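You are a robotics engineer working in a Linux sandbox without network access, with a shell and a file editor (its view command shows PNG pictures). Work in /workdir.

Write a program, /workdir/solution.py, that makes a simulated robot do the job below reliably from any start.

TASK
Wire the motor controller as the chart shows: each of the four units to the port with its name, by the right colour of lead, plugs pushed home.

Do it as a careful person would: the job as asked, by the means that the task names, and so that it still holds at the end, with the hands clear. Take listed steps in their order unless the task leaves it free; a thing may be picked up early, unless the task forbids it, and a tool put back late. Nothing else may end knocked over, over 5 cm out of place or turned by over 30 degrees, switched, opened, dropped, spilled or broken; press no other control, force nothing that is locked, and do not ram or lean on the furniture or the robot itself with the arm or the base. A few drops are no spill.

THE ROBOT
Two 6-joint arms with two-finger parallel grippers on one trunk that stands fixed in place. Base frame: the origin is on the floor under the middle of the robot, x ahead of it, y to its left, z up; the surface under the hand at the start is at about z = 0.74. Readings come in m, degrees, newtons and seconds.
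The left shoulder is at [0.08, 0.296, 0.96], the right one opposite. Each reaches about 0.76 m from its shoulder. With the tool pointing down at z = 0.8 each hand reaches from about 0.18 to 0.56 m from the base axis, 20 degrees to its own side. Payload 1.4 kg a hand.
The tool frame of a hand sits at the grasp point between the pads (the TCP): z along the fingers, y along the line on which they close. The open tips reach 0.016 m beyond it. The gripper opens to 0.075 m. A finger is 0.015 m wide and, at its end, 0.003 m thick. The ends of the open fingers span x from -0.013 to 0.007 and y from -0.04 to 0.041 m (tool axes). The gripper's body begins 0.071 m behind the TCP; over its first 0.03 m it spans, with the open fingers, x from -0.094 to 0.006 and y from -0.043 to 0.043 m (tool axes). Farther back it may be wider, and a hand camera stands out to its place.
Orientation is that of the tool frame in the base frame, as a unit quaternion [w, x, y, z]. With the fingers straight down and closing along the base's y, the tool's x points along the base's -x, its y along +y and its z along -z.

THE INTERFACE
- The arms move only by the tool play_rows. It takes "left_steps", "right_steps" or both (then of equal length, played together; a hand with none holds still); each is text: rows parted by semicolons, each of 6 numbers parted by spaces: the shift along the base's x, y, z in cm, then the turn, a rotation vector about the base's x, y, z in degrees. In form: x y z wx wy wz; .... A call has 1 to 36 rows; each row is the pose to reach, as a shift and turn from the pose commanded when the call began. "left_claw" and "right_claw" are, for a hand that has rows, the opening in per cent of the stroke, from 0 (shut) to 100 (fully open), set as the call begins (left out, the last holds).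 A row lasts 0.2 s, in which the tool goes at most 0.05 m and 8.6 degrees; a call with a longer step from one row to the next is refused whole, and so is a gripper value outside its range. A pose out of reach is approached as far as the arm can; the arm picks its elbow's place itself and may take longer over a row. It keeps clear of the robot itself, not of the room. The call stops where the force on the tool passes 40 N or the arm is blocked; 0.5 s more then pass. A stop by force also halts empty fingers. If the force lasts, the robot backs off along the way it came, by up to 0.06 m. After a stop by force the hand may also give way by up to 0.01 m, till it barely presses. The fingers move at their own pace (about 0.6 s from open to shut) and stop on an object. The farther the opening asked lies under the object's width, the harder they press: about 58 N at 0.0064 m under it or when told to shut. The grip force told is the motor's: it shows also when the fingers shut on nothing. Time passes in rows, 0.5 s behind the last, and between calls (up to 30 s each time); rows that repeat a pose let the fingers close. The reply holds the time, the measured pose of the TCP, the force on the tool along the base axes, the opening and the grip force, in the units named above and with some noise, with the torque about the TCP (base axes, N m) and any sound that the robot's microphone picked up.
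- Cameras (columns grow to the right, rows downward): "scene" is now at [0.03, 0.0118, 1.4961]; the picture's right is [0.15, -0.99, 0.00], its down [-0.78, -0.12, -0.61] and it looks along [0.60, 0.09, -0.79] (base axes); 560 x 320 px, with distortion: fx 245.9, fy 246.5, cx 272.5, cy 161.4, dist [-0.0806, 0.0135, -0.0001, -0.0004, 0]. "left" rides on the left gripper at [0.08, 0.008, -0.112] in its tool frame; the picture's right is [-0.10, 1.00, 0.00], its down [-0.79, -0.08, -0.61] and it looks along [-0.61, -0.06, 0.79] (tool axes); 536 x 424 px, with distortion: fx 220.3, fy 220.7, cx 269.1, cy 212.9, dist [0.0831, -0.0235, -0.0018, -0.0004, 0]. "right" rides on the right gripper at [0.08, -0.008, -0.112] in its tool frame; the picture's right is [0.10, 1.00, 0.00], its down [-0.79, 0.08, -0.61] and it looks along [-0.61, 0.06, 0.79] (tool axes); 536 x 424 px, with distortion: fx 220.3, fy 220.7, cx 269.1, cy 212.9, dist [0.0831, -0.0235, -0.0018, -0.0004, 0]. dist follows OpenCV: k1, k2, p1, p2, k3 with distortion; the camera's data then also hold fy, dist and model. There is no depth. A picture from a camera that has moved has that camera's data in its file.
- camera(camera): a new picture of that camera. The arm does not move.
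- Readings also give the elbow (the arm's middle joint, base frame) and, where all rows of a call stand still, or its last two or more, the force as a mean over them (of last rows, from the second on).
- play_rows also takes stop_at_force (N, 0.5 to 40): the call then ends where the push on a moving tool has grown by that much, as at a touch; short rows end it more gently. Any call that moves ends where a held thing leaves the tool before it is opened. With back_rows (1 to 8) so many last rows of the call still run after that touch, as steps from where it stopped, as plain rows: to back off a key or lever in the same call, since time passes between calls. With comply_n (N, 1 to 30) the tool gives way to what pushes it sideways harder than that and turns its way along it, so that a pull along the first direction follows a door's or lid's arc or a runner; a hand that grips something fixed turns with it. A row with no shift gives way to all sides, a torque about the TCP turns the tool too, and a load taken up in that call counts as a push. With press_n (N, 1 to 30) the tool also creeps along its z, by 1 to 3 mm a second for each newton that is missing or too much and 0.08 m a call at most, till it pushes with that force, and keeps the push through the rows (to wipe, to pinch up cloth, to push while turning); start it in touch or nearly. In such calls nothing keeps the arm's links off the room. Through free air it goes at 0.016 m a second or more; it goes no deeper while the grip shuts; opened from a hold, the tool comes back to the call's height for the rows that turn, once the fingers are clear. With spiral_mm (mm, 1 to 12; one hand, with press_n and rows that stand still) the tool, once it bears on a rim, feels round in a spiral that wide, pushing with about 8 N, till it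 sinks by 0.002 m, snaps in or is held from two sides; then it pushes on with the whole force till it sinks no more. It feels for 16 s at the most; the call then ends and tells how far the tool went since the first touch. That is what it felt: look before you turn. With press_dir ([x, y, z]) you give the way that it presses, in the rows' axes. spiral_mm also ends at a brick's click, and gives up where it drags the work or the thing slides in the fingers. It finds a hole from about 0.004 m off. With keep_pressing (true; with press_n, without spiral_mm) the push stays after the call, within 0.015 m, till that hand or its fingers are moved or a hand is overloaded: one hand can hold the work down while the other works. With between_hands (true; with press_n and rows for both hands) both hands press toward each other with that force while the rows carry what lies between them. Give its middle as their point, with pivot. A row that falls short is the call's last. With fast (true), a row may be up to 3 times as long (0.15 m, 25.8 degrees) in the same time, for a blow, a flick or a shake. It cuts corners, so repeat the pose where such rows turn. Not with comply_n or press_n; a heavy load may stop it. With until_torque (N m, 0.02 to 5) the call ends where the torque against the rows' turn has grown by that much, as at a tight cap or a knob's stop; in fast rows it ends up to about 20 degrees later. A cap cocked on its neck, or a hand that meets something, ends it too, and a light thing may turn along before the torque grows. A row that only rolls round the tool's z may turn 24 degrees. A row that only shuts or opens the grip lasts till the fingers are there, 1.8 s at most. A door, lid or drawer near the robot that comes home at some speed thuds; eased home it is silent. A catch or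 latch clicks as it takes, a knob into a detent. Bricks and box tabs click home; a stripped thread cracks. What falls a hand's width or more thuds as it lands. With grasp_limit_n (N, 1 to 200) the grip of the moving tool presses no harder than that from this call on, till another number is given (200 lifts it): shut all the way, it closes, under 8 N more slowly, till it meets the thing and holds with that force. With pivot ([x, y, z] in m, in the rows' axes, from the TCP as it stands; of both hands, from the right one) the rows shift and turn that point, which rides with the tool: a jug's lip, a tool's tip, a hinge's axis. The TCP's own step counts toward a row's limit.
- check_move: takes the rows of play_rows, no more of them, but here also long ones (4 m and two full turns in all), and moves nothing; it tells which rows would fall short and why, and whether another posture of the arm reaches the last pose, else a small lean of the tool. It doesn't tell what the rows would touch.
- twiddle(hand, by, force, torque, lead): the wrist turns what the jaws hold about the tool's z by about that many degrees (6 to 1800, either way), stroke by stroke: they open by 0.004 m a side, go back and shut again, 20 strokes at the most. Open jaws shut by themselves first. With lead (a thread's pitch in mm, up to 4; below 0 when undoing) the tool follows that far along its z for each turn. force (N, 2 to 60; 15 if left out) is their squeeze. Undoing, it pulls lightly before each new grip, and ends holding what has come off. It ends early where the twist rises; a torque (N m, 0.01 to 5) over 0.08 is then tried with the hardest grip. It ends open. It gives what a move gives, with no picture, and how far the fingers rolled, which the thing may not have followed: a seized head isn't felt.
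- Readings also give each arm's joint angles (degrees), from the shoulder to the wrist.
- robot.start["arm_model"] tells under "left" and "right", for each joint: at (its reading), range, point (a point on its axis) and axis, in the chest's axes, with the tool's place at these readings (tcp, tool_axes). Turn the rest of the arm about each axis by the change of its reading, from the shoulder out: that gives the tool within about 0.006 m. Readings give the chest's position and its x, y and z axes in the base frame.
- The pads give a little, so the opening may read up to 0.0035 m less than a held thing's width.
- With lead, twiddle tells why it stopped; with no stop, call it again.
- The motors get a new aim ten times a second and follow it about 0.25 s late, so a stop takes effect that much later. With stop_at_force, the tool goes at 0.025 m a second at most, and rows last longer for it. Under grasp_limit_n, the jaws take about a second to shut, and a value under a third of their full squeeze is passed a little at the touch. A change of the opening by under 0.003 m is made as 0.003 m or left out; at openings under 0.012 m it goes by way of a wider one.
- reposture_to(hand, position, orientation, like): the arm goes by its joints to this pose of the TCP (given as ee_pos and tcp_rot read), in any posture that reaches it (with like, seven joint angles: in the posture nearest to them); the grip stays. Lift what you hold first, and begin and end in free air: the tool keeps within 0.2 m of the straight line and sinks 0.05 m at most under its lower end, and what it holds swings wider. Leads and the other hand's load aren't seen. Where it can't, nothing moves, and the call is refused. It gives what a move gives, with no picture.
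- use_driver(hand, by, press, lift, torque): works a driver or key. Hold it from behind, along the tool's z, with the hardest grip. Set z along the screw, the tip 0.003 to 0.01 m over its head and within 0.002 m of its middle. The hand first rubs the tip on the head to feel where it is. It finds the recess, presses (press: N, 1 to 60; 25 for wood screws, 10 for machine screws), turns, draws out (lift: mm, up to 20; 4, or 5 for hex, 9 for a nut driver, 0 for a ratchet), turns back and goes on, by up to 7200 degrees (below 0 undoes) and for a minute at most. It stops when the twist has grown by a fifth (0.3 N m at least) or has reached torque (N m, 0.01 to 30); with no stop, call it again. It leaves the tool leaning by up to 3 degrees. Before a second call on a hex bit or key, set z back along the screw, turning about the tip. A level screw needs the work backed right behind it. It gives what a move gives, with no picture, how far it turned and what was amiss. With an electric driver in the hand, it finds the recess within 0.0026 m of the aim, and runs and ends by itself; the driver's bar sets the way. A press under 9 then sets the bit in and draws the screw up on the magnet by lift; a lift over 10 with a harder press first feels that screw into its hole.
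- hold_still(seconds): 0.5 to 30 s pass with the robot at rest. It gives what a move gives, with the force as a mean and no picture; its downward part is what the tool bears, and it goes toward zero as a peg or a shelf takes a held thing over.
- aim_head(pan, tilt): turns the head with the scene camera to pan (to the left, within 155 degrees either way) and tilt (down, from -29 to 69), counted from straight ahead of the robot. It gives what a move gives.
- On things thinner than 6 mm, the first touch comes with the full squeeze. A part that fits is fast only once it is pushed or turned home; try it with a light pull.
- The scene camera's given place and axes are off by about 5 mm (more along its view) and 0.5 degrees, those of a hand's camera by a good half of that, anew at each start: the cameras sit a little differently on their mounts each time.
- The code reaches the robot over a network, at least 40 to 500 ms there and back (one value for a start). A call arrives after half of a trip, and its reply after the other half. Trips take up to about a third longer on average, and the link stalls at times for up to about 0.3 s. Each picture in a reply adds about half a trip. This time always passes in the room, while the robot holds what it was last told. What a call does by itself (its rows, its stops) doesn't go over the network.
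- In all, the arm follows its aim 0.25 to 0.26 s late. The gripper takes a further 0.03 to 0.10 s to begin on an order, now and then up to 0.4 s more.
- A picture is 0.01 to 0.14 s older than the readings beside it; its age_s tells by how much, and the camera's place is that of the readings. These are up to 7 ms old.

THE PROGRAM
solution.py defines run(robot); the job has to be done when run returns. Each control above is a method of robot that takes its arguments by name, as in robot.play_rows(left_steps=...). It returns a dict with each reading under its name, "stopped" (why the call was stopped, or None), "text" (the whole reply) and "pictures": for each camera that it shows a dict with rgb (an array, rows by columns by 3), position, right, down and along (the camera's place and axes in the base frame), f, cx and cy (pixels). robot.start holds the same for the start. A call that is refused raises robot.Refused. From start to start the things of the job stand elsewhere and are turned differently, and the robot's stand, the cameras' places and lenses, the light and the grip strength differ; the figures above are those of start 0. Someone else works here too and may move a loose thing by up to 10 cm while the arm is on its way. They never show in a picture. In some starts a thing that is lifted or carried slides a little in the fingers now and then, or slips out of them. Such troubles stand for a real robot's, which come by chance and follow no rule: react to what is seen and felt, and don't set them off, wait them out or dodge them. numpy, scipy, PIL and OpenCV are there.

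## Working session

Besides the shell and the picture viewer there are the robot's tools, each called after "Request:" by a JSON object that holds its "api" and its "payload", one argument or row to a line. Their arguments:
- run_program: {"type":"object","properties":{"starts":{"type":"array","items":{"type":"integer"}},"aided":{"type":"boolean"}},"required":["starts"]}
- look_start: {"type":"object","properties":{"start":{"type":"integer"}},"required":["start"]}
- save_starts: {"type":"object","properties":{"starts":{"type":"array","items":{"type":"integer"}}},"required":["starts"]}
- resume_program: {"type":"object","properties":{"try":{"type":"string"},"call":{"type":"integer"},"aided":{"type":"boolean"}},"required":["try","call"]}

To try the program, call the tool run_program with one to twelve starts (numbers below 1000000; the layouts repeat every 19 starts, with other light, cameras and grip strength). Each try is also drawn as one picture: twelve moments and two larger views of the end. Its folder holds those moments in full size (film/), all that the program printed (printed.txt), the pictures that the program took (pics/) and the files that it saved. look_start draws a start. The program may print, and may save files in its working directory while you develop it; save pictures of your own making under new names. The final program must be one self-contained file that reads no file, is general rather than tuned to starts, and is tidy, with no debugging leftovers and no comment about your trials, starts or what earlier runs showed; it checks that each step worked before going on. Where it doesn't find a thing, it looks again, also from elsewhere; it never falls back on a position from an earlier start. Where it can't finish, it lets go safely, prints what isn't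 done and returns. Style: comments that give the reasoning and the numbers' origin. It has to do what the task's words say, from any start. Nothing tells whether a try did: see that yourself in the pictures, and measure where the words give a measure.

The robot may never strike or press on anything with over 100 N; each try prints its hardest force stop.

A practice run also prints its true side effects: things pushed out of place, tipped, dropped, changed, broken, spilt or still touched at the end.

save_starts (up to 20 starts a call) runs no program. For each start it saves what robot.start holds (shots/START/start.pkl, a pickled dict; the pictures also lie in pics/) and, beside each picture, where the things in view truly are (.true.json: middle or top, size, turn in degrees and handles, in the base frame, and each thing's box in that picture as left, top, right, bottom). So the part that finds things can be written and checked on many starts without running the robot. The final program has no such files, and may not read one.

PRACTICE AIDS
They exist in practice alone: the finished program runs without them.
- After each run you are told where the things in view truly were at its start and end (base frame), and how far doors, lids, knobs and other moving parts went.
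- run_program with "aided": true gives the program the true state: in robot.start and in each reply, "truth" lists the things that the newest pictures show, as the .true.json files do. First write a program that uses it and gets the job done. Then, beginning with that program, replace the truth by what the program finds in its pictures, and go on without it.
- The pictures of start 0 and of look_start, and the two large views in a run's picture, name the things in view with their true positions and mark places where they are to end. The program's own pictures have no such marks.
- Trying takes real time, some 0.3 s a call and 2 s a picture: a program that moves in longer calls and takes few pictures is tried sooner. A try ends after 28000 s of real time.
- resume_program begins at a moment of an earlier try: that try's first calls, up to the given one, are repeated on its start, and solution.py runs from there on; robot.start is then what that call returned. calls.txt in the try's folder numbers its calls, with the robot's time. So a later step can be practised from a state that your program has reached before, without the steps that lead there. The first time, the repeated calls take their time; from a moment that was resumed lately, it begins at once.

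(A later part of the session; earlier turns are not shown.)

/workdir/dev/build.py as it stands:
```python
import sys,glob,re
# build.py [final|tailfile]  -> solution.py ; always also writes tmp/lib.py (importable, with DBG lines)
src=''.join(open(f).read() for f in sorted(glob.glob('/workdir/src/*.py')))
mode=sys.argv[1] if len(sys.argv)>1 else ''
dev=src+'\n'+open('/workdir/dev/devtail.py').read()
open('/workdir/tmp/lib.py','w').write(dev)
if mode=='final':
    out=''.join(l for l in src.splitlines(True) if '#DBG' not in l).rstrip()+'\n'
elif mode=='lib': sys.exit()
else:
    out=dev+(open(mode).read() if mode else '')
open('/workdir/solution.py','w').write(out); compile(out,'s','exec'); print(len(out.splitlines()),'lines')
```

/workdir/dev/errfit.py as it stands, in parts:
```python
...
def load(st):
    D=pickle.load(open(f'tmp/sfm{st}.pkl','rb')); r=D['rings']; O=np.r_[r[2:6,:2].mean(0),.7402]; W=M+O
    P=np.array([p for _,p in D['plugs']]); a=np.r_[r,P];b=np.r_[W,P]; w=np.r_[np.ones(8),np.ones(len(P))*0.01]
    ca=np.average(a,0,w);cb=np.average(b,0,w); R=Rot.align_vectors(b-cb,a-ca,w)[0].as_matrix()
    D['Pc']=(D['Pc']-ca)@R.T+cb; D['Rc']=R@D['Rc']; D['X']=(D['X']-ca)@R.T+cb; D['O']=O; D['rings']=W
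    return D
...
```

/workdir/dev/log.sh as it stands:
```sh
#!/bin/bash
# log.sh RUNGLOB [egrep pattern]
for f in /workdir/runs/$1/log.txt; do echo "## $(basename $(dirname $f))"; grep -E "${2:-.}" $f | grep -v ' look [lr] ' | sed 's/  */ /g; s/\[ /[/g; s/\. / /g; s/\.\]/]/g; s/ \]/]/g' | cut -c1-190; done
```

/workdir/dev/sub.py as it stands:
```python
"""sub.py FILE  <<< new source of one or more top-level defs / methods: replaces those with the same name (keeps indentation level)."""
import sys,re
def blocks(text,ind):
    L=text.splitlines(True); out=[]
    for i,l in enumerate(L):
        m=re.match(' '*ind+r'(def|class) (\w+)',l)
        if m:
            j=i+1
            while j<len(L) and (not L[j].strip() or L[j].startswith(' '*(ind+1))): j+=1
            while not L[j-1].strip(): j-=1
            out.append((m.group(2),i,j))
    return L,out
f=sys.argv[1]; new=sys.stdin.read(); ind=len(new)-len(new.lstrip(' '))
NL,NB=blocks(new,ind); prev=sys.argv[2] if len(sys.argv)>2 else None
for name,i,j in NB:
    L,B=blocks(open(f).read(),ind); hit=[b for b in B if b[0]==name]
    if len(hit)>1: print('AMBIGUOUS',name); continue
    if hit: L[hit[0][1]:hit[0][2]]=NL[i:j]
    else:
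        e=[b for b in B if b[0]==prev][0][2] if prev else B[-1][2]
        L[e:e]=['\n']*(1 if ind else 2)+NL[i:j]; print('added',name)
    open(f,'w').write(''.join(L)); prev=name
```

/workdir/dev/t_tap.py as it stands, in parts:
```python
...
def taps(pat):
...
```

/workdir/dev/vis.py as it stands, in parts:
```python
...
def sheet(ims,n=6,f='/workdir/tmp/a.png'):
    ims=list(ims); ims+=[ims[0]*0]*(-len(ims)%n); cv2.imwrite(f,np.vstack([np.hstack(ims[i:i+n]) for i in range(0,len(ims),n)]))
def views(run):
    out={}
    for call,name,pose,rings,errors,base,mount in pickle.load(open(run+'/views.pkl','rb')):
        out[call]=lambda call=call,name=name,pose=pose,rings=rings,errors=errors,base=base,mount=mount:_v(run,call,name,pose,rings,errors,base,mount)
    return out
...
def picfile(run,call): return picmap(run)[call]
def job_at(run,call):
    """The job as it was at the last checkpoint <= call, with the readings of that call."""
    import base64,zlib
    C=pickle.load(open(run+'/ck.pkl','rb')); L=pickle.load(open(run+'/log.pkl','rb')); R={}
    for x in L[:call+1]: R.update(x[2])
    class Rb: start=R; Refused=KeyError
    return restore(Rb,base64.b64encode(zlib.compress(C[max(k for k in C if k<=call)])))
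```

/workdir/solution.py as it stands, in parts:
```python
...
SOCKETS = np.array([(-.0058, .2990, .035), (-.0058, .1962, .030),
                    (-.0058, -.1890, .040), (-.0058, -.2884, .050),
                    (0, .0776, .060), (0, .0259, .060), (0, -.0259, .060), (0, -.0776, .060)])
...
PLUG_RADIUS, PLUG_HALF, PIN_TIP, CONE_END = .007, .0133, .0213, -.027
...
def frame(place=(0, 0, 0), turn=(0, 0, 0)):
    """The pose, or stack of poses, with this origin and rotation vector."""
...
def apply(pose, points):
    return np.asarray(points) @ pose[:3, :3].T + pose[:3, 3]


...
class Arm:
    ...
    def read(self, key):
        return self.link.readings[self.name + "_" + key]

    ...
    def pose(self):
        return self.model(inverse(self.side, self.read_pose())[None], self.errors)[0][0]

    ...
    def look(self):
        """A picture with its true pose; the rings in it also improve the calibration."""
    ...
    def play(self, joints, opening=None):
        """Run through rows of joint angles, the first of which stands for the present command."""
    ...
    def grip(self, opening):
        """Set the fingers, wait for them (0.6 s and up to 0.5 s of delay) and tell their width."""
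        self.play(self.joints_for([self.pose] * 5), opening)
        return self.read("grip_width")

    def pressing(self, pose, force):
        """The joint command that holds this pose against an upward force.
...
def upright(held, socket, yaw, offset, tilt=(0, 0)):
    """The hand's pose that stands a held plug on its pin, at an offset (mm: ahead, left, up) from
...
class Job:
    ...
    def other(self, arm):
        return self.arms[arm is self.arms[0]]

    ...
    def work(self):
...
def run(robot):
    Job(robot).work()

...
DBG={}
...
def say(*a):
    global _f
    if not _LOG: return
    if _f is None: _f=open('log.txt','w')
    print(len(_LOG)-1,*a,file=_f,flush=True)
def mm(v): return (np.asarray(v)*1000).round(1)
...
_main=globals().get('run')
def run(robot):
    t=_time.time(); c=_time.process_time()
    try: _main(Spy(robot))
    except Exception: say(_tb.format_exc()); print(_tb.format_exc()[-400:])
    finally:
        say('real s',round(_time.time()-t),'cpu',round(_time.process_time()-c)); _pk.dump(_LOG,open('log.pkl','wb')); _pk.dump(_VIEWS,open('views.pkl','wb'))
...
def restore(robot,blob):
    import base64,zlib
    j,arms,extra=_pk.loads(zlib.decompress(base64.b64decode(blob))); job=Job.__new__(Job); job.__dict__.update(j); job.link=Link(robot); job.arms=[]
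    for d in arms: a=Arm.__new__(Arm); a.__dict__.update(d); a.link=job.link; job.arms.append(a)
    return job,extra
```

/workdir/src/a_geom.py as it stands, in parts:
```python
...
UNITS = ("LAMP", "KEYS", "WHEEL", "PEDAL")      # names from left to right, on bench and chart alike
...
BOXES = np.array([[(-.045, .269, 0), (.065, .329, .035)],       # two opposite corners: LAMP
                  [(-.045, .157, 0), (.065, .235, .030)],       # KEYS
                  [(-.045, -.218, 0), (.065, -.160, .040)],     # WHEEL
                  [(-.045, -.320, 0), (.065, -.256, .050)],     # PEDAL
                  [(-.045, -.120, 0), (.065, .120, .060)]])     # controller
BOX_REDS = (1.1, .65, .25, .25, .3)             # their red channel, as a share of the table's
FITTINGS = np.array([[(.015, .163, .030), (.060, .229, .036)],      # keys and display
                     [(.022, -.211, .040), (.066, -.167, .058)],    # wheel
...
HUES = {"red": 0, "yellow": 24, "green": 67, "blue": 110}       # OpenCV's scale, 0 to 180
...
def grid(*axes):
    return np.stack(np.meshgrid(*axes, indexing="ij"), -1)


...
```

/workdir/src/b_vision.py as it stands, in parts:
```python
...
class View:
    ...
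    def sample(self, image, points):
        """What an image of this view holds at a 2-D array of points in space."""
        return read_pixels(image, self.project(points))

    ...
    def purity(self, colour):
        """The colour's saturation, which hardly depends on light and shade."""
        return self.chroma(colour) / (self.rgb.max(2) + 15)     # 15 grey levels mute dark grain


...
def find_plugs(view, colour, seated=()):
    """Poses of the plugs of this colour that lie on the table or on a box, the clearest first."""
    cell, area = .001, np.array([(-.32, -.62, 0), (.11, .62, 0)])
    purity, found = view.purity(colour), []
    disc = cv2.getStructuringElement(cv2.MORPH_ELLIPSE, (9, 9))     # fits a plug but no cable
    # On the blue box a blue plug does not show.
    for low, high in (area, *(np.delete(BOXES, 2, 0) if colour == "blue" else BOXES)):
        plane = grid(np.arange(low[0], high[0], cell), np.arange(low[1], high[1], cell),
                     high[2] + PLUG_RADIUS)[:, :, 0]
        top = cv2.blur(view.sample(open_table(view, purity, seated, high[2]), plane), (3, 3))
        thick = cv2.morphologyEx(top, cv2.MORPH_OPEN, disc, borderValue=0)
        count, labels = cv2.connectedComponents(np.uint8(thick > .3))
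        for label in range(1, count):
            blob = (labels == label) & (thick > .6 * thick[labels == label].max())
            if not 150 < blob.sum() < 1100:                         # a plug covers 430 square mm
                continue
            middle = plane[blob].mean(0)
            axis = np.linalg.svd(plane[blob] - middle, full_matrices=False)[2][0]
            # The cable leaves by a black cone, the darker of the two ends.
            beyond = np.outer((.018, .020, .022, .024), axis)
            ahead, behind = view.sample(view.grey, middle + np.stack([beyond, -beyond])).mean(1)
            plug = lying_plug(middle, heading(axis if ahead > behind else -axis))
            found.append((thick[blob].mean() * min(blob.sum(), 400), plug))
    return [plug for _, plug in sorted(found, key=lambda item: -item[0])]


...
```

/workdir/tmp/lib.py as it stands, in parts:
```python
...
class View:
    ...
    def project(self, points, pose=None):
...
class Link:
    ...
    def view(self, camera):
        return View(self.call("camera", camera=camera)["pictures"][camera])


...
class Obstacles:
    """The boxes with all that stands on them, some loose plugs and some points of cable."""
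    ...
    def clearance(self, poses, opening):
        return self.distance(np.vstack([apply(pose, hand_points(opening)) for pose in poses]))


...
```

View /workdir/tmp/a.png

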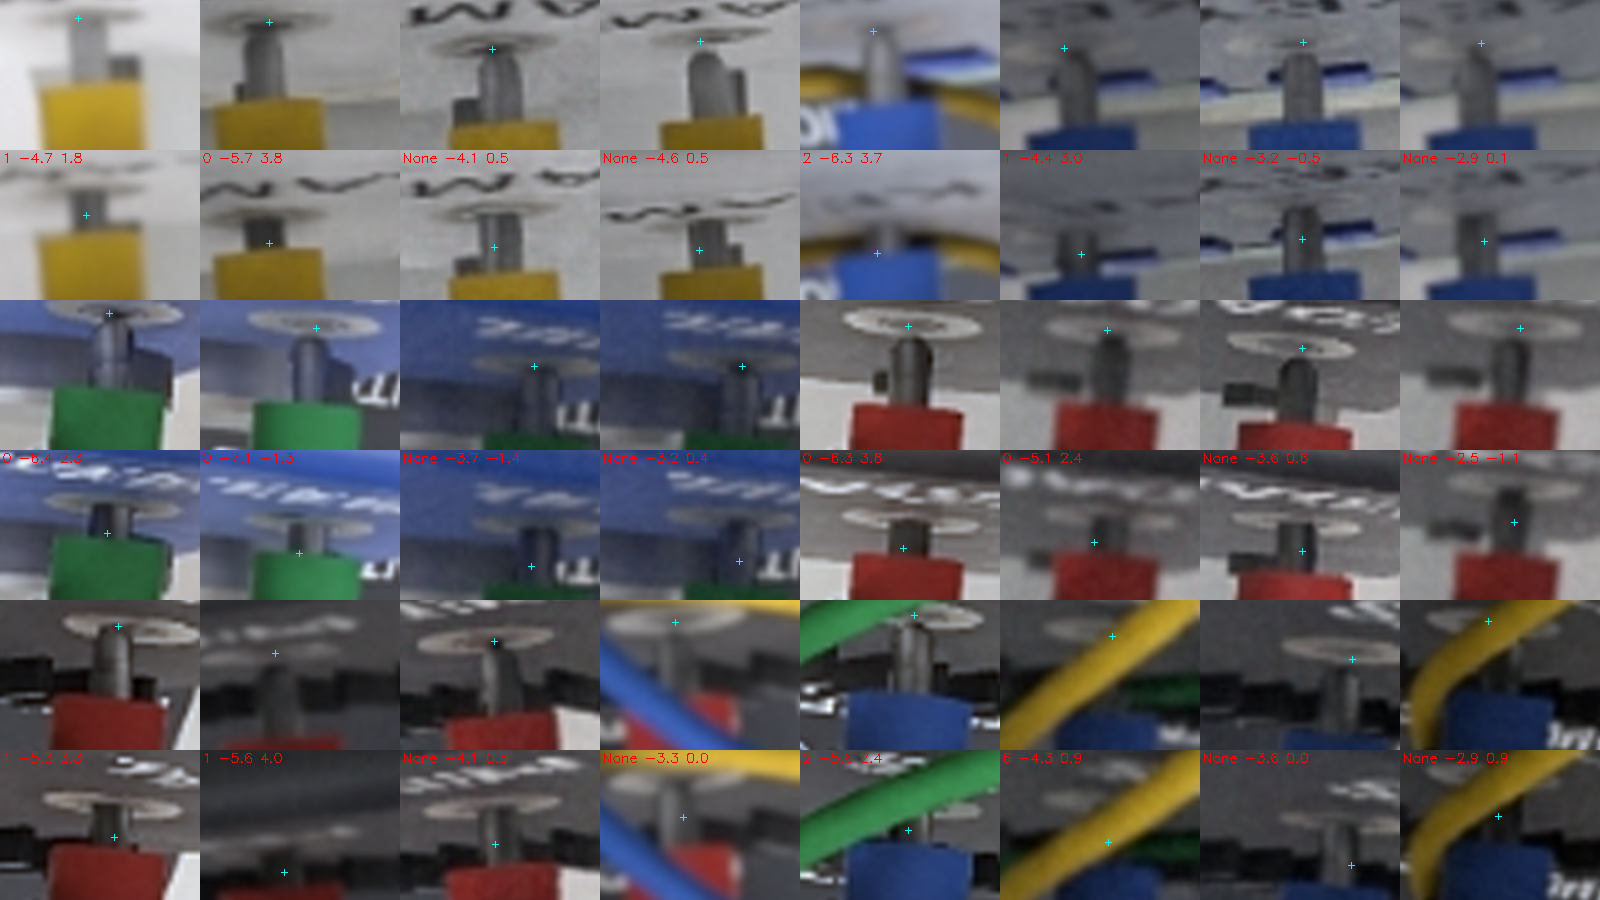

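```bash
cd /workdir/dev && python - <<'E'
from t_tap import *
T=taps('017*'); F=[t for t in T if t['n']==0]
hit=[t for t in F if t['push'] is not None]; miss=[t for t in F if t['push'] is None]
print(len(hit),len(miss),'obs radial hit',np.percentile([t['obs'][0] for t in hit],(0,10,50,90,100)),'miss',sorted(t['obs'][0] for t in miss))
print('own share',np.percentile([t['own'][5] for t in F],(0,5,10,50)),'obs share',np.percentile([t['obs'][6] for t in F],(0,5,10,50)))
print('own y,z,tilt',[np.percentile([t['own'][i] for t in F],(0,5,50,95,100)).round(1).tolist() for i in (1,2,3)])
print('true tilt at 1st tap',Counter(t['tilt'] for t in F))
print('lateral read at above: hit',np.percentile([t['v'][3] for t in hit],(0,10,50,90,100)),'miss',sorted(t['v'][3] for t in miss))
print('final tap of misses',Counter((t['v'][0],t['v'][1],'L' if t['V'][t['tap']]().name=='left' else 'R') for t in T if t['n'] and t['push'] is not None))
print('pushed: read',np.percentile([t['v'][7] for t in T if t['push'] is not None],(0,10,50,90,100)),'not',np.percentile([t['v'][7] for t in T if t['push'] is None],(0,10,50,90,100)))
print('late',[(t['run'][-2:],t['tap'],t['push'],t['v'][7],t['v'][8],t['tilt']) for t in T if (t['push'] or 0)>2])
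E
cd ..; rng(){ dev/log.sh $1 | awk -v a=$2 -v b=$3 '$1>=a && $1<=b || /^##/' | grep -v survey| cut -c1-125; }; rng 017_start3 66 128; rng 017_start7 238 305 | grep -v "^2[7-9].* fit"
```

```text
62 29 obs radial hit [-0.8  -0.4   0.75  1.88  7.5 ] miss [-7.7, -2.8, -1.8, -1.0, -0.3, 0.1, 0.4, 0.5, 0.5, 0.7, 0.7, 0.8, 0.8, 0.8, 0.9, 1.2, 1.3, 1.5, 1.5, 1.6, 1.7, 1.8, 1.8, 2.0, 2.2, 2.3, 2.5, 2.6, 2.9]
own share [0.57  0.655 0.69  0.81 ] obs share [0.   0.68 0.73 0.93]
own y,z,tilt [[-1.7, -1.4, 0.1, 1.2, 1.7], [-1.3, -0.8, -0.2, 0.6, 0.9], [-1.5, -0.4, 0.0, 0.8, 1.5]]
true tilt at 1st tap Counter({1.0: 74, 2.0: 11, 0.0: 4, 3.0: 1, 8.0: 1})
lateral read at above: hit [-1.1  -0.5   0.    0.69  1.3 ] miss [-0.5, -0.4, -0.4, -0.4, -0.4, -0.4, -0.3, -0.2, -0.2, -0.2, -0.1, -0.1, -0.1, -0.0, -0.0, 0.0, -0.0, 0.0, 0.0, 0.1, 0.1, 0.1, 0.2, 0.2, 0.2, 0.3, 0.4, 0.7, 0.8]
final tap of misses Counter({(0.0, 1.3, 'R'): 11, (0.0, 1.3, 'L'): 8, (0.0, -1.3, 'R'): 4, (0.0, -1.3, 'L'): 3, (-2.5, 0.0, 'R'): 1})
pushed: read [-7.5 -6.5 -5.7 -4.7 -4.2] not [-6.4 -4.7 -3.6 -2.4 -1.7]
late [('t0', 321, 3, -4.3, 2.0, 1.0), ('13', 287, 3, -4.3, 2.8, 3.0), ('16', 152, 6, -6.3, 3.7, 1.0), ('18', 230, 6, -4.3, 0.9, 1.0), ('t3', 168, 3, -4.7, 1.4, 1.0), ('t6', 222, 6, -4.2, 2.1, 7.0), ('t7', 142, 3, -5.7, 2.1, 1.0)]
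## 017_start3
66 down [0.7 0.9 0.3] [-0.2 0 0] [-0.3, -0.5, 1.8]
67 held 0.0133 [-0.2 0 9] az 0 el 32.1
68 fit [-0 1.1 0.2] [0.4 -0] [0.76] TRUE [8 1 -0] tilt 90
74 yaw -34 -34 post [10.6 -109.7 214.4] az 22 el -46.0
76 ring [[-0.0, -0.1], [-0.1, 0.2]]
76 fit [-0 -1.4 -0.1] [-0.1 0] [0.74] TRUE [8 -4 -1] tilt 1
76 fit [0.8 0.1 0.2] [-0.2 0] [0.71 0.94] TRUE [7 -4 -1] tilt 1
83 fit [2.8 -0 -2.6] [0 0] [1] TRUE [6 -3 -2] tilt 1
83 tap 0 0 [0.3 -0 2.4] [-0.9 -0.4 -3.9] sunk -1.1
89 fit [0.7 0 -0.7] [-0 -0] [1] TRUE [5 -4 -1] tilt 1
89 tap 0 1.3 [0.6 1 3] [-3.5 -0 -3.9] sunk 0.8
99 fit [0.7 -0 -1.1] [0 -0] [1] TRUE [6 -3 -3] tilt 1
99 tap 0 -1.3 [2 -1.1 4.7] [-2.5 -1.2 -4.4] sunk 0.4
109 fit [0.2 0 -1.7] [-0 -0] [0.94] TRUE [5 -4 -0] tilt 1
109 tap -2.5 0 [-2.2 -0.8 3.2] [-5.7 -2.2 -3] sunk -0.2
116 fit [2.7 0 -2.2] [-0 -0] [1] TRUE [5 -4 -1] tilt 1
116 tap 2.5 0 [1.9 0.4 2.7] [-0.5 -0.4 -3.8] sunk -0.7
123 fit [0.1 0 -0.3] [-0 -0] [0.95] TRUE [4 -5 -1] tilt 1
123 tap 0 2.6 [-0.6 2.4 2.7] [-4.7 1.2 -4.2] sunk 1.2
127 ! play_rows stopped in row 3 (left hand): the arm was blocked; the commanded pose is now the measured one None
128 TROUBLE stopped in row 3 (left hand): the arm was blocked; the commanded pose is now the measured one
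## 017_start7
238 down [-1.4 0.8 1.6] [0.1 -0 -0.3] [-0.4, -0.5, 0.8]
239 held 0.0145 [-2.3 0 11.7] az 0 el 29.1
240 fit [-0 -1.2 -0.4] [-0.6 0] [0.57] TRUE [-6 -8 4] tilt 81
244 yaw 26 26 post [15.1 4.1 215.1] az -28 el -45.8
246 ring [[0.2, -0.0], [-0.0, 0.0]]
246 fit [-0 1.5 -0.7] [-0.3 0] [0.6] TRUE [-6 -10 -1] tilt 8
246 fit [-2.8 0.3 0.1] [-0.1 -0] [0.69 0.44] TRUE [-4 -8 -1] tilt 8
253 fit [-1.7 0 -17.5] [-0 -0] [0.71] TRUE [-5 -8 -19] tilt 8
253 tap 0 0 [0.4 0 2.4] [-2.1 -0.1 -5.7] sunk -16.0
259 fit [-1.7 0 -18.2] [-0 -0] [0.71] TRUE [-5 -9 -19] tilt 8
259 tap 0 1.3 [0.5 1 2.8] [-2.5 1.6 -4.6] sunk -16.7
269 fit [-1.9 0 -17.6] [-0 -0] [0.65] TRUE [-5 -8 -19] tilt 9
269 tap 0 -1.3 [-0.1 -1.2 2.5] [-1.8 -0.6 -6.1] sunk -16.1
279 tap -2.5 0 [-2.4 -0.6 2.3] [-3.7 -0.1 -4.4] sunk -14.5
286 tap 2.5 0 [2.4 0.5 2.2] [0.1 0.1 -5.1] sunk -16.0
294 tap 0 2.6 [-0.7 2.8 2.6] [-3.6 3.8 -3.7] sunk -17.7
303 fit [-2.6 0 -19.3] [-0 -0] [0.62] TRUE [-5 -7 -22] tilt 8
303 tap 0 -2.6 [-0.1 -2.5 2.1] [-1.9 -1.8 -6.4] sunk -17.8
305 TROUBLE the blue plug does not find its socket
```

```bash
cd /workdir; rng(){ dev/log.sh $1 | awk -v a=$2 -v b=$3 '$1>=a && $1<=b || /^##/' | grep -v survey| cut -c1-125; }; rng 017_start0 105 122; rng 017_start5 138 144; rng 017_start10 228 242;  rng 017_start18 222 238; grep -h -A2 'grasp.* move' runs/017*/log.txt | grep -v ' look ' | grep -E 'down|held' | awk '{printf "%s ", ($2=="held")? $3"\n" : $0}' | sed 's/  */ /g' | cut -c1-100
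python - <<'E'
import pickle
L=pickle.load(open('/workdir/runs/017_start0/log.pkl','rb'))
for c in (102,103,104): print(c,L[c][0],{k:v for k,v in L[c][2].items() if k in('right_ee_pos','right_grip_width','right_joint angles','heard','time')},[t for t in L[c][2].get('truth',[]) if t['name']=='green plug'][:1])
E
```

```text
## 017_start0
109 == green WHEEL unit
111 see [-48.7 -338.3 7] az -75 el 0.0 [0.97]
114 grasp right move [-49.5 -335.4 21.5] az -75 el -90.0 near [0.1 -0.1 0] -1.5 0.79
115 down [-1.4 1.1 -0.4] [0 -0.1 0.1] [0.2, -0.2, 1.9]
116 held 0.0139 [-4.3 0 13.8] az 180 el -0.0
116 lay [-235 -275 8] az -75 el 0.0 0.015
## 017_start5
142 == green WHEEL unit
144 see [-56.3 -216.9 7] az -81 el 0.0 [0.79]
144 TROUBLE no room to take the green plug
## 017_start10
231 yaw -15 -15 post [32.9 114.5 183.2] az 36 el -45.3
233 ring [[0.1, -0.0], [-0.0, 0.0]]
233 fit [0 1.2 0.1] [0.4 -0] [0.69] TRUE [1 -5 -1] tilt 1
233 fit [2 0.1 0.1] [0.2 -0] [0.74 0.96] TRUE [-1 -4 -1] tilt 1
239 fit [0.9 0 2.2] [-0 -0] [0.96] TRUE [-2 -4 -1] tilt 1
239 tap 0 0 [0.1 -0.2 2.6] [-2.9 0.3 -6.3] sunk 3.7
242 ! play_rows None snap
242 PUSH 2 [-10 -1.6 -17.1] [-2 -0 22]
## 017_start18
223 ring [None, [-0.1, -0.0]]
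223 fit [0 0.2 0.2] [-0.2 0] [0.79] TRUE [-3 -5 -1] tilt 0
223 fit [1.7 -0 0] [-0.4 -0] [0.86 0.83] TRUE [-4 -6 -1] tilt 0
231 fit [2 -0 -0.6] [0 -0] [1] TRUE [-7 -5 -0] tilt 1
231 tap 0 0 [0.6 0.4 2.8] [-2.6 0.1 -4.3] sunk 0.9
238 ! play_rows None snap
238 PUSH 6 [-12.9 1 -23.5] [0 0 24]
103 down [0.9 0.8 2.4] [ 0. -0. -0.1] [-5.9, 0.7, 1.9] 115 down [-1.4 1.1 -0.4] [ 0. -0.1 0.1] [0.2,
 131 down [-0.1 -0.6 0.4] [ 0.1 0.3 -0.2] [-0.9, 0.4, 0.9] 0.0124
 103 down [0.1 0.2 1.5] [ 0.1 -0.4 0.3] [0.7, 1.1, 2.1] 0.0132
 210 down [-0.5 0.1 -0.1] [ 0. 0.1 -0.5] [-3.5, -1.1, 1.3] 0.0143
 274 down [-0.4 -0.4 0.3] [ 0. -0.1 -0.1] [0.6, 0.7, 2.0] 0.0125
 99 down [-0.3 0.2 0.2] [0.1 0. 0.6] [-0.7, 0.0, 0.8] 0.0129
 262 down [0.5 0.7 1.7] [0.2 0.1 0.4] [0.1, 0.5, 1.7] 0.0133
 293 down [ 0.9 -0.8 2.4] [-0. -0.1 0.4] [0.3, 0.3, 1.9] 0.0127
 274 down [ 1. 1. -0.3] [ 0.2 0.2 -0.2] [-4.0, -1.9, 0.5] 0.0134
 73 down [-0. -0.2 0.3] [ 0.2 -0. -0.3] [-4.4, -1.0, 1.2] 0.0131
 136 down [-1.4 -1.1 1.1] [-0.2 -0. -0.7] [-4.4, -1.5, 1.6] 175 down [-1.4 -0.1 0.2] [ 0.3 0.1 -0.5]
 67 down [ 0.2 -0.5 2.2] [0.2 0.1 0.1] [0.9, 0.7, 1.2] 0.0124
 337 down [ 0.2 -0.7 0.1] [0.1 0.1 0.1] [-0.7, -1.2, 1.7] 0.014
 475 down [-1.5 -0.6 -1.3] [-0.3 -0.2 -0.3] [2.8, 0.9, -0.4] 0.0133
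 
102 camera {} [{'name': 'green plug', 'centre': [0.533, 0.034, 0.816], 'size': [0.014, 0.014, 0.05], 'yaw': -29.0, 'tilt': 1, 'foot_top_z': [0.791, 0.841]}]
103 play_rows {'time': 165.0, 'right_ee_pos': [0.4811, -0.2762, 0.7671], 'right_grip_width': 0.022, 'right_joint angles': [-2.4, 48.8, 0.0, 85.1, 47.0, 90.3, 72.4]} [{'name': 'green plug', 'centre': [0.533, 0.034, 0.816], 'size': [0.014, 0.014, 0.05], 'yaw': -29.0, 'tilt': 1, 'foot_top_z': [0.791, 0.841]}]
104 play_rows {'time': 166.7, 'right_ee_pos': [0.4806, -0.2758, 0.7707], 'right_grip_width': 0.0, 'right_joint angles': [-2.4, 48.4, 0.0, 84.8, 47.8, 90.0, 71.9]} [{'name': 'green plug', 'centre': [0.533, 0.034, 0.816], 'size': [0.014, 0.014, 0.05], 'yaw': -29.0, 'tilt': 1, 'foot_top_z': [0.791, 0.841]}]
```

```bash
cd /workdir; cat > dev/mkres.py <<'E'
# mkres.py BODYFILE|turns run:call ... -> solution.py that goes on from the checkpoint at/before each call (picked by the robot's time)
import sys,pickle,base64,zlib,glob,os
body=sys.argv[1]; B={}
for a in sys.argv[2:]:
    r,c=a.split(':'); run=glob.glob('/workdir/runs/'+r)[0]; C=pickle.load(open(run+'/ck.pkl','rb')); L=pickle.load(open(run+'/log.pkl','rb'))
    c=max(k for k in C if k<=int(c) and (not body.isdigit() or not pickle.loads(C[k])[2]))
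    pos=[x[2]['left_ee_pos']+x[2]['right_ee_pos']+[x[2]['time']/1e4] for x in L[:c+1] if 'left_ee_pos' in x[2]][-1]
    n=len(open(run+'/calls.txt').read().strip().splitlines())-(len(L)-1)
    B[tuple(pos)]=base64.b64encode(zlib.compress(C[c])); print('resume',run.split('/')[-1],c+n)
src='_B=%r\ndef _main(robot):\n    r=robot.hold_still(seconds=.5); robot.start={**robot.start,**r}; p=np.r_[r["left_ee_pos"],r["right_ee_pos"],r["time"]/1e4]\n    job,extra=restore(robot,_B[min(_B,key=lambda k:norm(k-p))])\n'%B
src+=('    job.setbacks.clear(); DBG["turns"]=%s; job.work()\n'%body) if body.isdigit() else ''.join('    '+l for l in open(body))
open('/workdir/tmp/res.py','w').write(src); os.system('python /workdir/dev/build.py /workdir/tmp/res.py')
E
cat > tmp/body.py <<'E'
colour,socket,name,yaw,x,y=extra; arm=job.arms[name=='right']; helper=job.other(arm)
def press(*rows):
    first=len(commands)-1
    commands.extend(arm.pressing(upright(arm.held,socket,yaw,(x+ahead,y,-depth),tilt or (0,0)),force) for ahead,depth,force,*tilt in rows)
    arm.play(commands[first:])
def tell(what):
    helper.look(); T=[t for t in _LOG[-1][2]['truth'] if t['name']==colour+' plug']; t=min(T,key=lambda t:norm(apply(job.base,t['centre'])-SOCKETS[socket]))
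    say(what,mm(apply(frame(turn=-yaw*Z),apply(arm.pose@arm.held,PIN_TIP*Z)-SOCKETS[socket])),(frame(turn=-yaw*Z)[:3,:3]@arm.read('ft_force')).round(),'z',round((t['centre'][2]-.74-SOCKETS[socket,2])*1000),t['centre'][:2],'tilt',t['tilt'])
commands=[arm.pressing(upright(arm.held,socket,yaw,(x,y,2.5)),0)]
press((0,-1,0),(0,.5,1),(0,2,3),(-2,3,4),(1.5,3,4),(-1,4,6),(0,5.5,8),(0,5.5,8)); tell('tap')
for force in (13,17,20,23): press(*[(0,5+.3*f,f) for f in (force-2,force,force)]); tell('push %d'%force)
press(*[(0,14,23)]*2); tell('14')
for size in (3,6): press(*[(0,14,23,size*np.sin(t),size*np.cos(t)) for t in np.arange(9)*np.pi/4],(0,14,23)); tell('wobble %d'%size)
press(*np.linspace((0,14,23),(0,8,0),7)[1:]); tell('rest')
arm.grip(.022); tell('open')
E
python dev/mkres.py tmp/body.py 017_start10:238 017_start18:230 017_start13:86
```

```text
1211 lines
resume 017_start10 236
resume 017_start18 228
resume 017_start13 85
```

Request:
{"api": "resume_program", "payload": {
  "try": "017_start10",
  "call": 236,
  "aided": true
}}

```text
start 10: the program ran to its end; ended at 385 s after 21 calls; force stops 0; side effects: none; picture: runs/018_start10/film.png
truly, at the start (base frame, m): yellow lead middle [0.428, -0.15, 0.743]; yellow plug middle [0.496, 0.095, 0.747], turned -50.0 degrees; yellow plug middle [0.425, -0.413, 0.747], turned 173.0 degrees; red lead middle [0.343, -0.172, 0.743]; red plug middle [0.321, 0.092, 0.747], turned 20.0 degrees; red plug middle [0.369, -0.436, 0.747], turned 176.0 degrees; blue lead middle [0.401, 0.078, 0.743]; blue plug middle [0.437, 0.34, 0.747], turned 36.0 degrees; blue plug middle [0.379, -0.185, 0.747], turned 41.0 degrees; green lead middle [0.424, -0.03, 0.746]; green plug middle [0.373, 0.215, 0.747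], turned 23.0 degrees; green plug middle [0.321, -0.24, 0.748], turned 119.0 degrees
truly, at the end (base frame, m): yellow lead middle [0.506, 0.083, 0.805]; yellow plug middle [0.527, 0.26, 0.791], turned -83.0 degrees; yellow plug middle [0.533, -0.014, 0.816], turned -155.0 degrees; red lead middle [0.342, -0.172, 0.743]; red plug middle [0.321, 0.092, 0.747], turned 19.0 degrees; red plug middle [0.369, -0.436, 0.747], turned 178.0 degrees; blue lead middle [0.476, 0.02, 0.802]; blue plug middle [0.526, 0.157, 0.788], turned -18.0 degrees; blue plug middle [0.376, -0.174, 0.748], turned 172.0 degrees; green lead middle [0.501, -0.088, 0.813]; green plug middle [0.533, -0.066, 0.816], turned 54.0 degrees; wiring chart middle [0.758, 0.035, 0.873], turned -82.0 degrees
```

Request:
{"api": "resume_program", "payload": {
  "try": "017_start18",
  "call": 228,
  "aided": true
}}

```text
start 18: the program ran to its end; ended at 337 s after 16 calls; force stops 1, the hardest at 42 N; side effects: blue lead b is still touched; yellow lead is still touched; blue lead is still touched; picture: runs/019_start18/film.png
truly, at the start (base frame, m): yellow lead middle [0.431, -0.086, 0.743]; yellow plug middle [0.479, 0.174, 0.747], turned 138.0 degrees; yellow plug middle [0.383, -0.347, 0.747], turned -2.0 degrees; red lead middle [0.35, -0.063, 0.743]; red plug middle [0.382, 0.199, 0.747], turned 165.0 degrees; red plug middle [0.319, -0.326, 0.747], turned 1.0 degrees; blue lead middle [0.33, 0.022, 0.743]; blue plug middle [0.361, 0.285, 0.747], turned 2.0 degrees; blue plug middle [0.3, -0.241, 0.747], turned 165.0 degrees; green lead middle [0.426, 0.163, 0.743]; green plug middle [0.41, 0.427, 0.747], turned 11.0 degrees; green plug middle [0.442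, -0.101, 0.747], turned -168.0 degrees
truly, at the end (base frame, m): yellow lead middle [0.497, 0.037, 0.801]; yellow plug middle [0.492, 0.194, 0.747], turned -27.0 degrees; yellow plug middle [0.533, 0.085, 0.816], turned -157.0 degrees; red lead middle [0.35, -0.063, 0.743]; red plug middle [0.382, 0.199, 0.747], turned 166.0 degrees; red plug middle [0.319, -0.326, 0.747], turned 0.0 degrees; blue lead middle [0.452, 0.131, 0.798]; blue plug middle [0.364, 0.332, 0.747], turned 2.0 degrees; blue plug middle [0.531, -0.018, 0.818], turned -158.0 degrees; green lead middle [0.556, 0.0, 0.833]; green plug middle [0.533, 0.034, 0.815], turned -28.0 degrees; green plug middle [0.528, -0.13, 0.796], turned -63.0 degrees; wiring chart middle [0.773, 0.028, 0.873], turned -89.0 degrees
     self.name + "_claw": 100 * self.opening / STROKE})
                                   ^^^^^^^^^^^^^^^^^^^^^^^^^^^^^^^^^^^^^^^^^^^^^^^^^^
  File "solution.py", line 464, in call
    raise Trouble(reply["stopped"])
<run_path>.Trouble: stopped in row 10 (right hand): the force on the tool passed its limit at 42 N (the readings are from after the stop); the commanded pose is now the measured one
```

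```bash
cd /workdir; dev/log.sh '01[89]*'
```

```text
## 018_start10
3 tap [-3 0.4 -6.4] [-4 -0 12] z 20 [0.528, 0.157] tilt 1
5 push 13 [-5.3 -0.6 -10.9] [-8 1 20] z 18 [0.528, 0.157] tilt 1
7 push 17 [-6.8 -1.2 -13.3] [-6 1 22] z 17 [0.528, 0.157] tilt 1
9 push 20 [-9.9 -1.3 -16.9] [-4 -1 21] z 17 [0.528, 0.157] tilt 2
11 push 23 [-11.5 -0.9 -19.3] [0 -0 20] z 17 [0.528, 0.157] tilt 2
13 14 [-12.2 -1.7 -20.7] [1 1 22] z 17 [0.528, 0.157] tilt 1
14 ! play_rows None snap
15 wobble 3 [-11.5 -1.1 -20.4] [5 -1 20] z 18 [0.527, 0.157] tilt 1
17 wobble 6 [-11.5 -1.7 -20.8] [2 1 22] z 18 [0.528, 0.157] tilt 2
19 rest [-0.4 -1 -6.4] [-8 0 3] z 18 [0.528, 0.157] tilt 2
21 open [-0.6 -1 -6.3] [-1 -0 0] z 18 [0.526, 0.157] tilt 3
21 real s 61 cpu 1
## 019_start18
3 tap [-2 0.2 -3.8] [-7 0 17] z 24 [0.535, -0.017] tilt 0
5 push 13 [-4.8 1.8 -8.1] [-10 0 23] z 24 [0.535, -0.017] tilt 0
7 push 17 [-9 1.7 -14.7] [-6 -1 24] z 24 [0.535, -0.017] tilt 1
9 push 20 [-9.8 1.7 -16] [-5 1 25] z 24 [0.535, -0.017] tilt 1
11 push 23 [-12.9 1.6 -22.2] [-0 -0 20] z 18 [0.533, -0.018] tilt 1
13 14 [-12.8 1.1 -23] [-4 1 25] z 18 [0.533, -0.018] tilt 1
15 wobble 3 [-12.6 1 -23.3] [-4 0 28] z 18 [0.533, -0.018] tilt 1
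16 ! play_rows stopped in row 10 (right hand): the force on the tool passed its limit at 42 N (the readings are from after the stop); the commanded pose is now the measured one snap
16 Traceback (most recent call last):
 File "solution.py", line 1167, in run
 try: _main(Spy(robot))
 ~~~~~^^^^^^^^^^^^
 File "solution.py", line 1209, in _main
 for size in (3,6): press(*[(0,14,23,size*np.sin(t),size*np.cos(t)) for t in np.arange(9)*np.pi/4],(0,14,23)); tell('wobble %d'%size)
 ~~~~~^^^^^^^^^^^^^^^^^^^^^^^^^^^^^^^^^^^^^^^^^^^^^^^^^^^^^^^^^^^^^^^^^^^^^^^^^^^^^^^^^^^^
 File "solution.py", line 1201, in press
 arm.play(commands[first:])
 ~~~~~~~~^^^^^^^^^^^^^^^^^^
 File "solution.py", line 581, in play
 self.link.call("play_rows", **{self.name + "_steps": steps,
 ~~~~~~~~~~~~~~^^^^^^^^^^^^^^^^^^^^^^^^^^^^^^^^^^^^^^^^^^^^^
 self.name + "_claw": 100 * self.opening / STROKE})
 ^^^^^^^^^^^^^^^^^^^^^^^^^^^^^^^^^^^^^^^^^^^^^^^^^^
 File "solution.py", line 464, in call
 raise Trouble(reply["stopped"])
<run_path>.Trouble: stopped in row 10 (right hand): the force on the tool passed its limit at 42 N (the readings are from after the stop); the commanded pose is now the measured one
16 real s 84 cpu 1
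```

```bash
cd /workdir/dev; ls ../runs/018_start10/film | tail -3; python - <<'E'
from vis import *
ims=[]
for r,c in (('018_start10',13),('019_start18',13),('017_start10',238)):
    run='/workdir/runs/'+r; ims.append(cv2.imread(picfile(run,c)))
top=np.hstack(ims); z=[]
for r,c,k in (('018_start10',13,1),('018_start10',21,1),('019_start18',13,7),('019_start18',3,7)):
    v=views('/workdir/runs/'+r)[c](); u=v.project(SOCKETS[k]+.008*Z)[0]; kk=6; M=np.array([[kk,0,201-kk*u[0]],[0,kk,130-kk*u[1]]]); z.append(cv2.warpAffine(v.rgb*1.5,M,(402,260),flags=cv2.INTER_CUBIC).clip(0,255).astype(np.uint8)[...,::-1])
cv2.imwrite('/workdir/tmp/b.png',np.vstack([top[:300],np.hstack(z)]))
E
```

```text
09_271s.png
10_319s.png
11_385s.png
```

View /workdir/tmp/b.png

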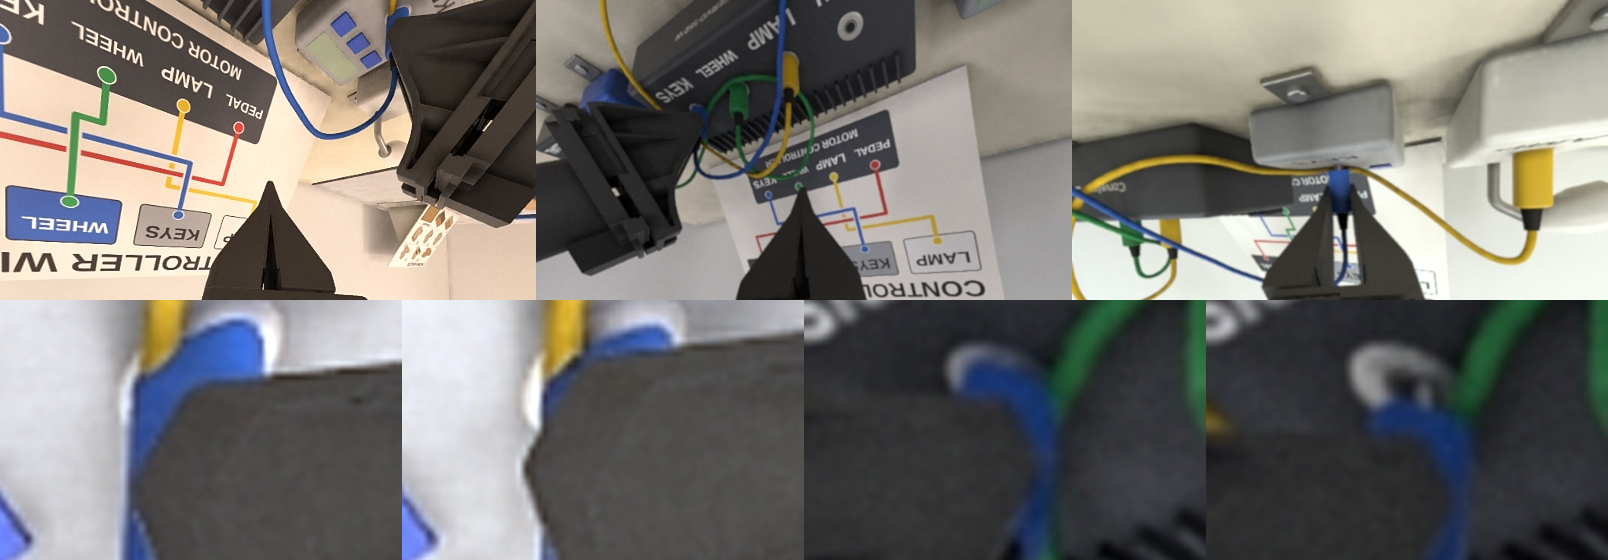

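```bash
cd /workdir; python dev/sub.py src/b_vision.py find_cable <<'E'
def cable_on_ring(views, socket):
    """The way (a level unit vector) to sweep a cable off a socket's ring, or None if it is clear.

    A cable in the air crosses the ring in one view at most; one that lies on it, in all of them.
    """
    steps = np.arange(-.015, .0151, .001)
    offsets = grid(steps, steps, 0)[:, :, 0]
    radius = norm(offsets, axis=2)
    for colour in HUES:
        if (colour, socket) == ("blue", BLUE_BOX):
            continue
        seen = np.any([np.all([view.sample(view.purity(colour), SOCKETS[socket] + offsets + height * Z)
                               > .25 for view in views], 0) for height in (.002, .004, .006)], 0)
        if np.sum(seen & (radius < .009)) > 3:          # the plug's corners reach out 8 mm
            points = offsets[seen & (radius < .015)]
            across = np.cross(np.linalg.svd(points - points.mean(0))[2][0], Z)
            DBG['cable'] = colour, np.sum(seen & (radius < .009)), mm(points.mean(0)) #DBG
            return across if across @ points.mean(0) > 0 else -across
    return None
E
python - <<'E'
p='/workdir/src/a_geom.py'; s=open(p).read()
s=s.replace("FITTINGS = ","BLUE_BOX = UNITS.index(\"WHEEL\")                 # nothing blue shows on it\nFITTINGS = ",1); open(p,'w').write(s)
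p='/workdir/src/b_vision.py'; s=open(p).read()
s=s.replace("    # On the blue box a blue plug does not show.\n","").replace("np.delete(BOXES, 2, 0)","np.delete(BOXES, BLUE_BOX, 0)"); open(p,'w').write(s)
E
python dev/build.py lib; cd dev; python - <<'E'
from t_tap import *
T=taps('017*'); ims=[]
for t in T:
    if t['n']: continue
    vs=[t['V'][t['hover']+i]() for i in (0,1)]; d=cable_on_ring(vs,t['k']); sus=(t['run'][-2:],t['k']) in (('10',1),('18',7),('t0',1),('16',5),('10',3))
    if d is not None or sus:
        print(t['run'][-2:],t['hover'],t['col'],t['k'],d is not None and (d.round(1),DBG['cable']))
        col=[]
        for v in vs:
            u=v.project(SOCKETS[t['k']])[0]; kk=2.5; M=np.array([[kk,0,100-kk*u[0]],[0,kk,70-kk*u[1]]]); col.append(cv2.warpAffine(v.rgb*1.3,M,(200,140),flags=cv2.INTER_CUBIC).clip(0,255).astype(np.uint8)[...,::-1])
        ims.append(np.vstack(col))
sheet(ims,8)
E
```

```text
added cable_on_ring
t0 349 blue 1 (array([ 0.9, -0.4, -0. ]), ('blue', np.int64(11), array([10.6,  0.3,  0. ])))
10 232 blue 1 False
10 302 red 3 False
16 143 yellow 5 False
18 222 blue 7 (array([ 0.9,  0.5, -0. ]), ('green', np.int64(17), array([1.4, 9.9, 0. ])))
18 261 blue 1 (array([ 0.9, -0.4,  0. ]), ('blue', np.int64(30), array([7.8, 4.2, 0. ])))
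t5 291 blue 1 (array([ 0.9, -0.5,  0. ]), ('blue', np.int64(27), array([8.8, 3.6, 0. ])))
t6 145 yellow 5 (array([ 0.6, -0.8,  0. ]), ('green', np.int64(5), array([ 7.1, -8.6,  0. ])))
```

View /workdir/tmp/a.png

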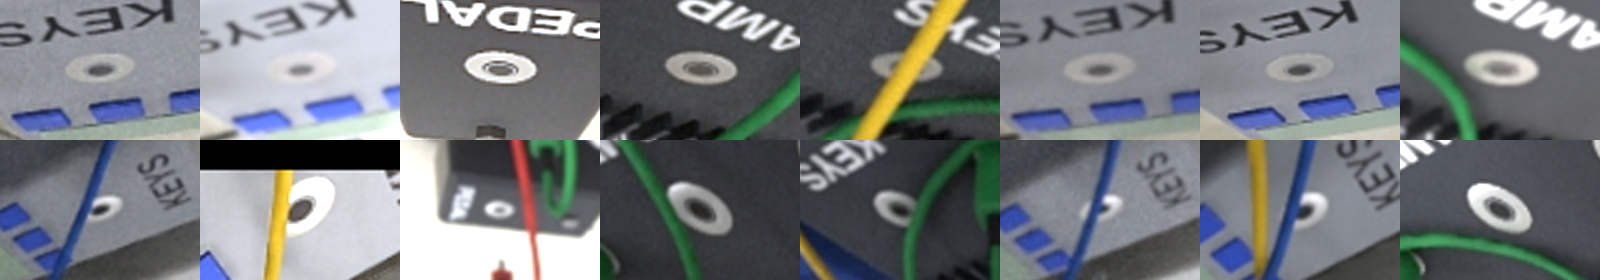

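```bash
cd /workdir; python - <<'E'
import re
p='/workdir/src/b_vision.py'; s=open(p).read()
s=s[:s.index("def cable_on_ring")]+'''def cable_over(views, socket):
    """Whether a cable lies on a socket or hangs over it, in the way of a plug coming down."""
    steps = np.arange(-.010, .0101, .001)
    offsets = grid(steps, steps, np.arange(.002, .038, .001))
    column = SOCKETS[socket] + offsets[norm(offsets[:, :, 0, :2], axis=2) < .0101]
    colours = [colour for colour in HUES if (colour, socket) != ("blue", BLUE_BOX)]
    seen = [view.sample(np.max([view.purity(colour) for colour in colours], 0), column) > .3
            for view in views]
    DBG['cable'] = np.all(seen, 0).sum() #DBG
    return np.all(seen, 0).sum() > 10                   # cubic mm


'''
open(p,'w').write(s)
E
python dev/build.py lib; cd dev; python - <<'E'
from t_tap import *
T=taps('017*'); ims=[]; out=[]
for t in T:
    if t['n']: continue
    vs=[t['V'][t['hover']+i]() for i in (0,1)]; d=cable_over(vs,t['k'])
    if d:
        out.append('%s:%d:%s%d=%d'%(t['run'].split('start')[1],t['hover'],t['col'][0],t['k'],DBG['cable']))
        v=vs[0]; u=v.project(SOCKETS[t['k']]+.02*Z)[0]; kk=1.4; M=np.array([[kk,0,65-kk*u[0]],[0,kk,70-kk*u[1]]]); ims.append(cv2.warpAffine(v.rgb*1.3,M,(130,140),flags=cv2.INTER_CUBIC).clip(0,255).astype(np.uint8)[...,::-1])
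print(*out); sheet(ims,12)
job,ex=job_at('/workdir/runs/016_start2',363); held=job.arms[0].held
for k,yaws in ((0,(-8,5)),(1,(-18,-5)),(2,(5,20)),(3,(-5,10)),(4,(-30,-20)),(5,(25,37)),(6,(-37,-25)),(7,(20,30))):
    ob=Obstacles(set(range(8))-{k})
    print(k,[[float(mm(ob.clearance([upright(held,k,yaw,(r*np.cos(a),r*np.sin(a),1)) for a in np.arange(12)*np.pi/6],.014))) for r in (0,8,11)] for yaw in yaws])
E
```

```text
0:77:g6=50 0:302:b7=312 0:349:b1=74 0:388:r4=38 10:158:y5=141 10:232:b1=365 10:333:r4=132 11:73:g6=14 11:143:y5=141 11:299:b7=111 11:334:r4=25 13:154:y5=324 13:225:b7=292 16:143:y5=513 16:190:b7=348 16:246:r4=68 18:72:g6=143 18:222:b7=783 18:261:b1=214 18:343:r4=12 3:374:b1=70 4:148:y5=146 4:330:r4=518 5:252:b7=111 5:291:b1=246 6:145:y5=392 6:252:b1=88 6:285:b7=667 6:319:r4=322 7:245:b7=246 7:385:r4=39
0 [[17.1, 17.1, 16.7], [17.1, 17.1, 17.1]]
1 [[17.1, 12.8, 11.6], [17.1, 13.9, 12.3]]
2 [[17.1, 12.9, 10.1], [17.1, 11.0, 8.3]]
3 [[17.1, 17.1, 17.1], [17.1, 17.1, 17.1]]
4 [[17.1, 17.1, 16.5], [17.1, 17.1, 15.6]]
5 [[14.9, 6.9, 3.9], [6.7, -0.3, -2.1]]
6 [[6.3, -0.5, -2.3], [14.6, 6.6, 3.6]]
7 [[17.1, 17.1, 15.0], [17.1, 17.1, 15.9]]
```

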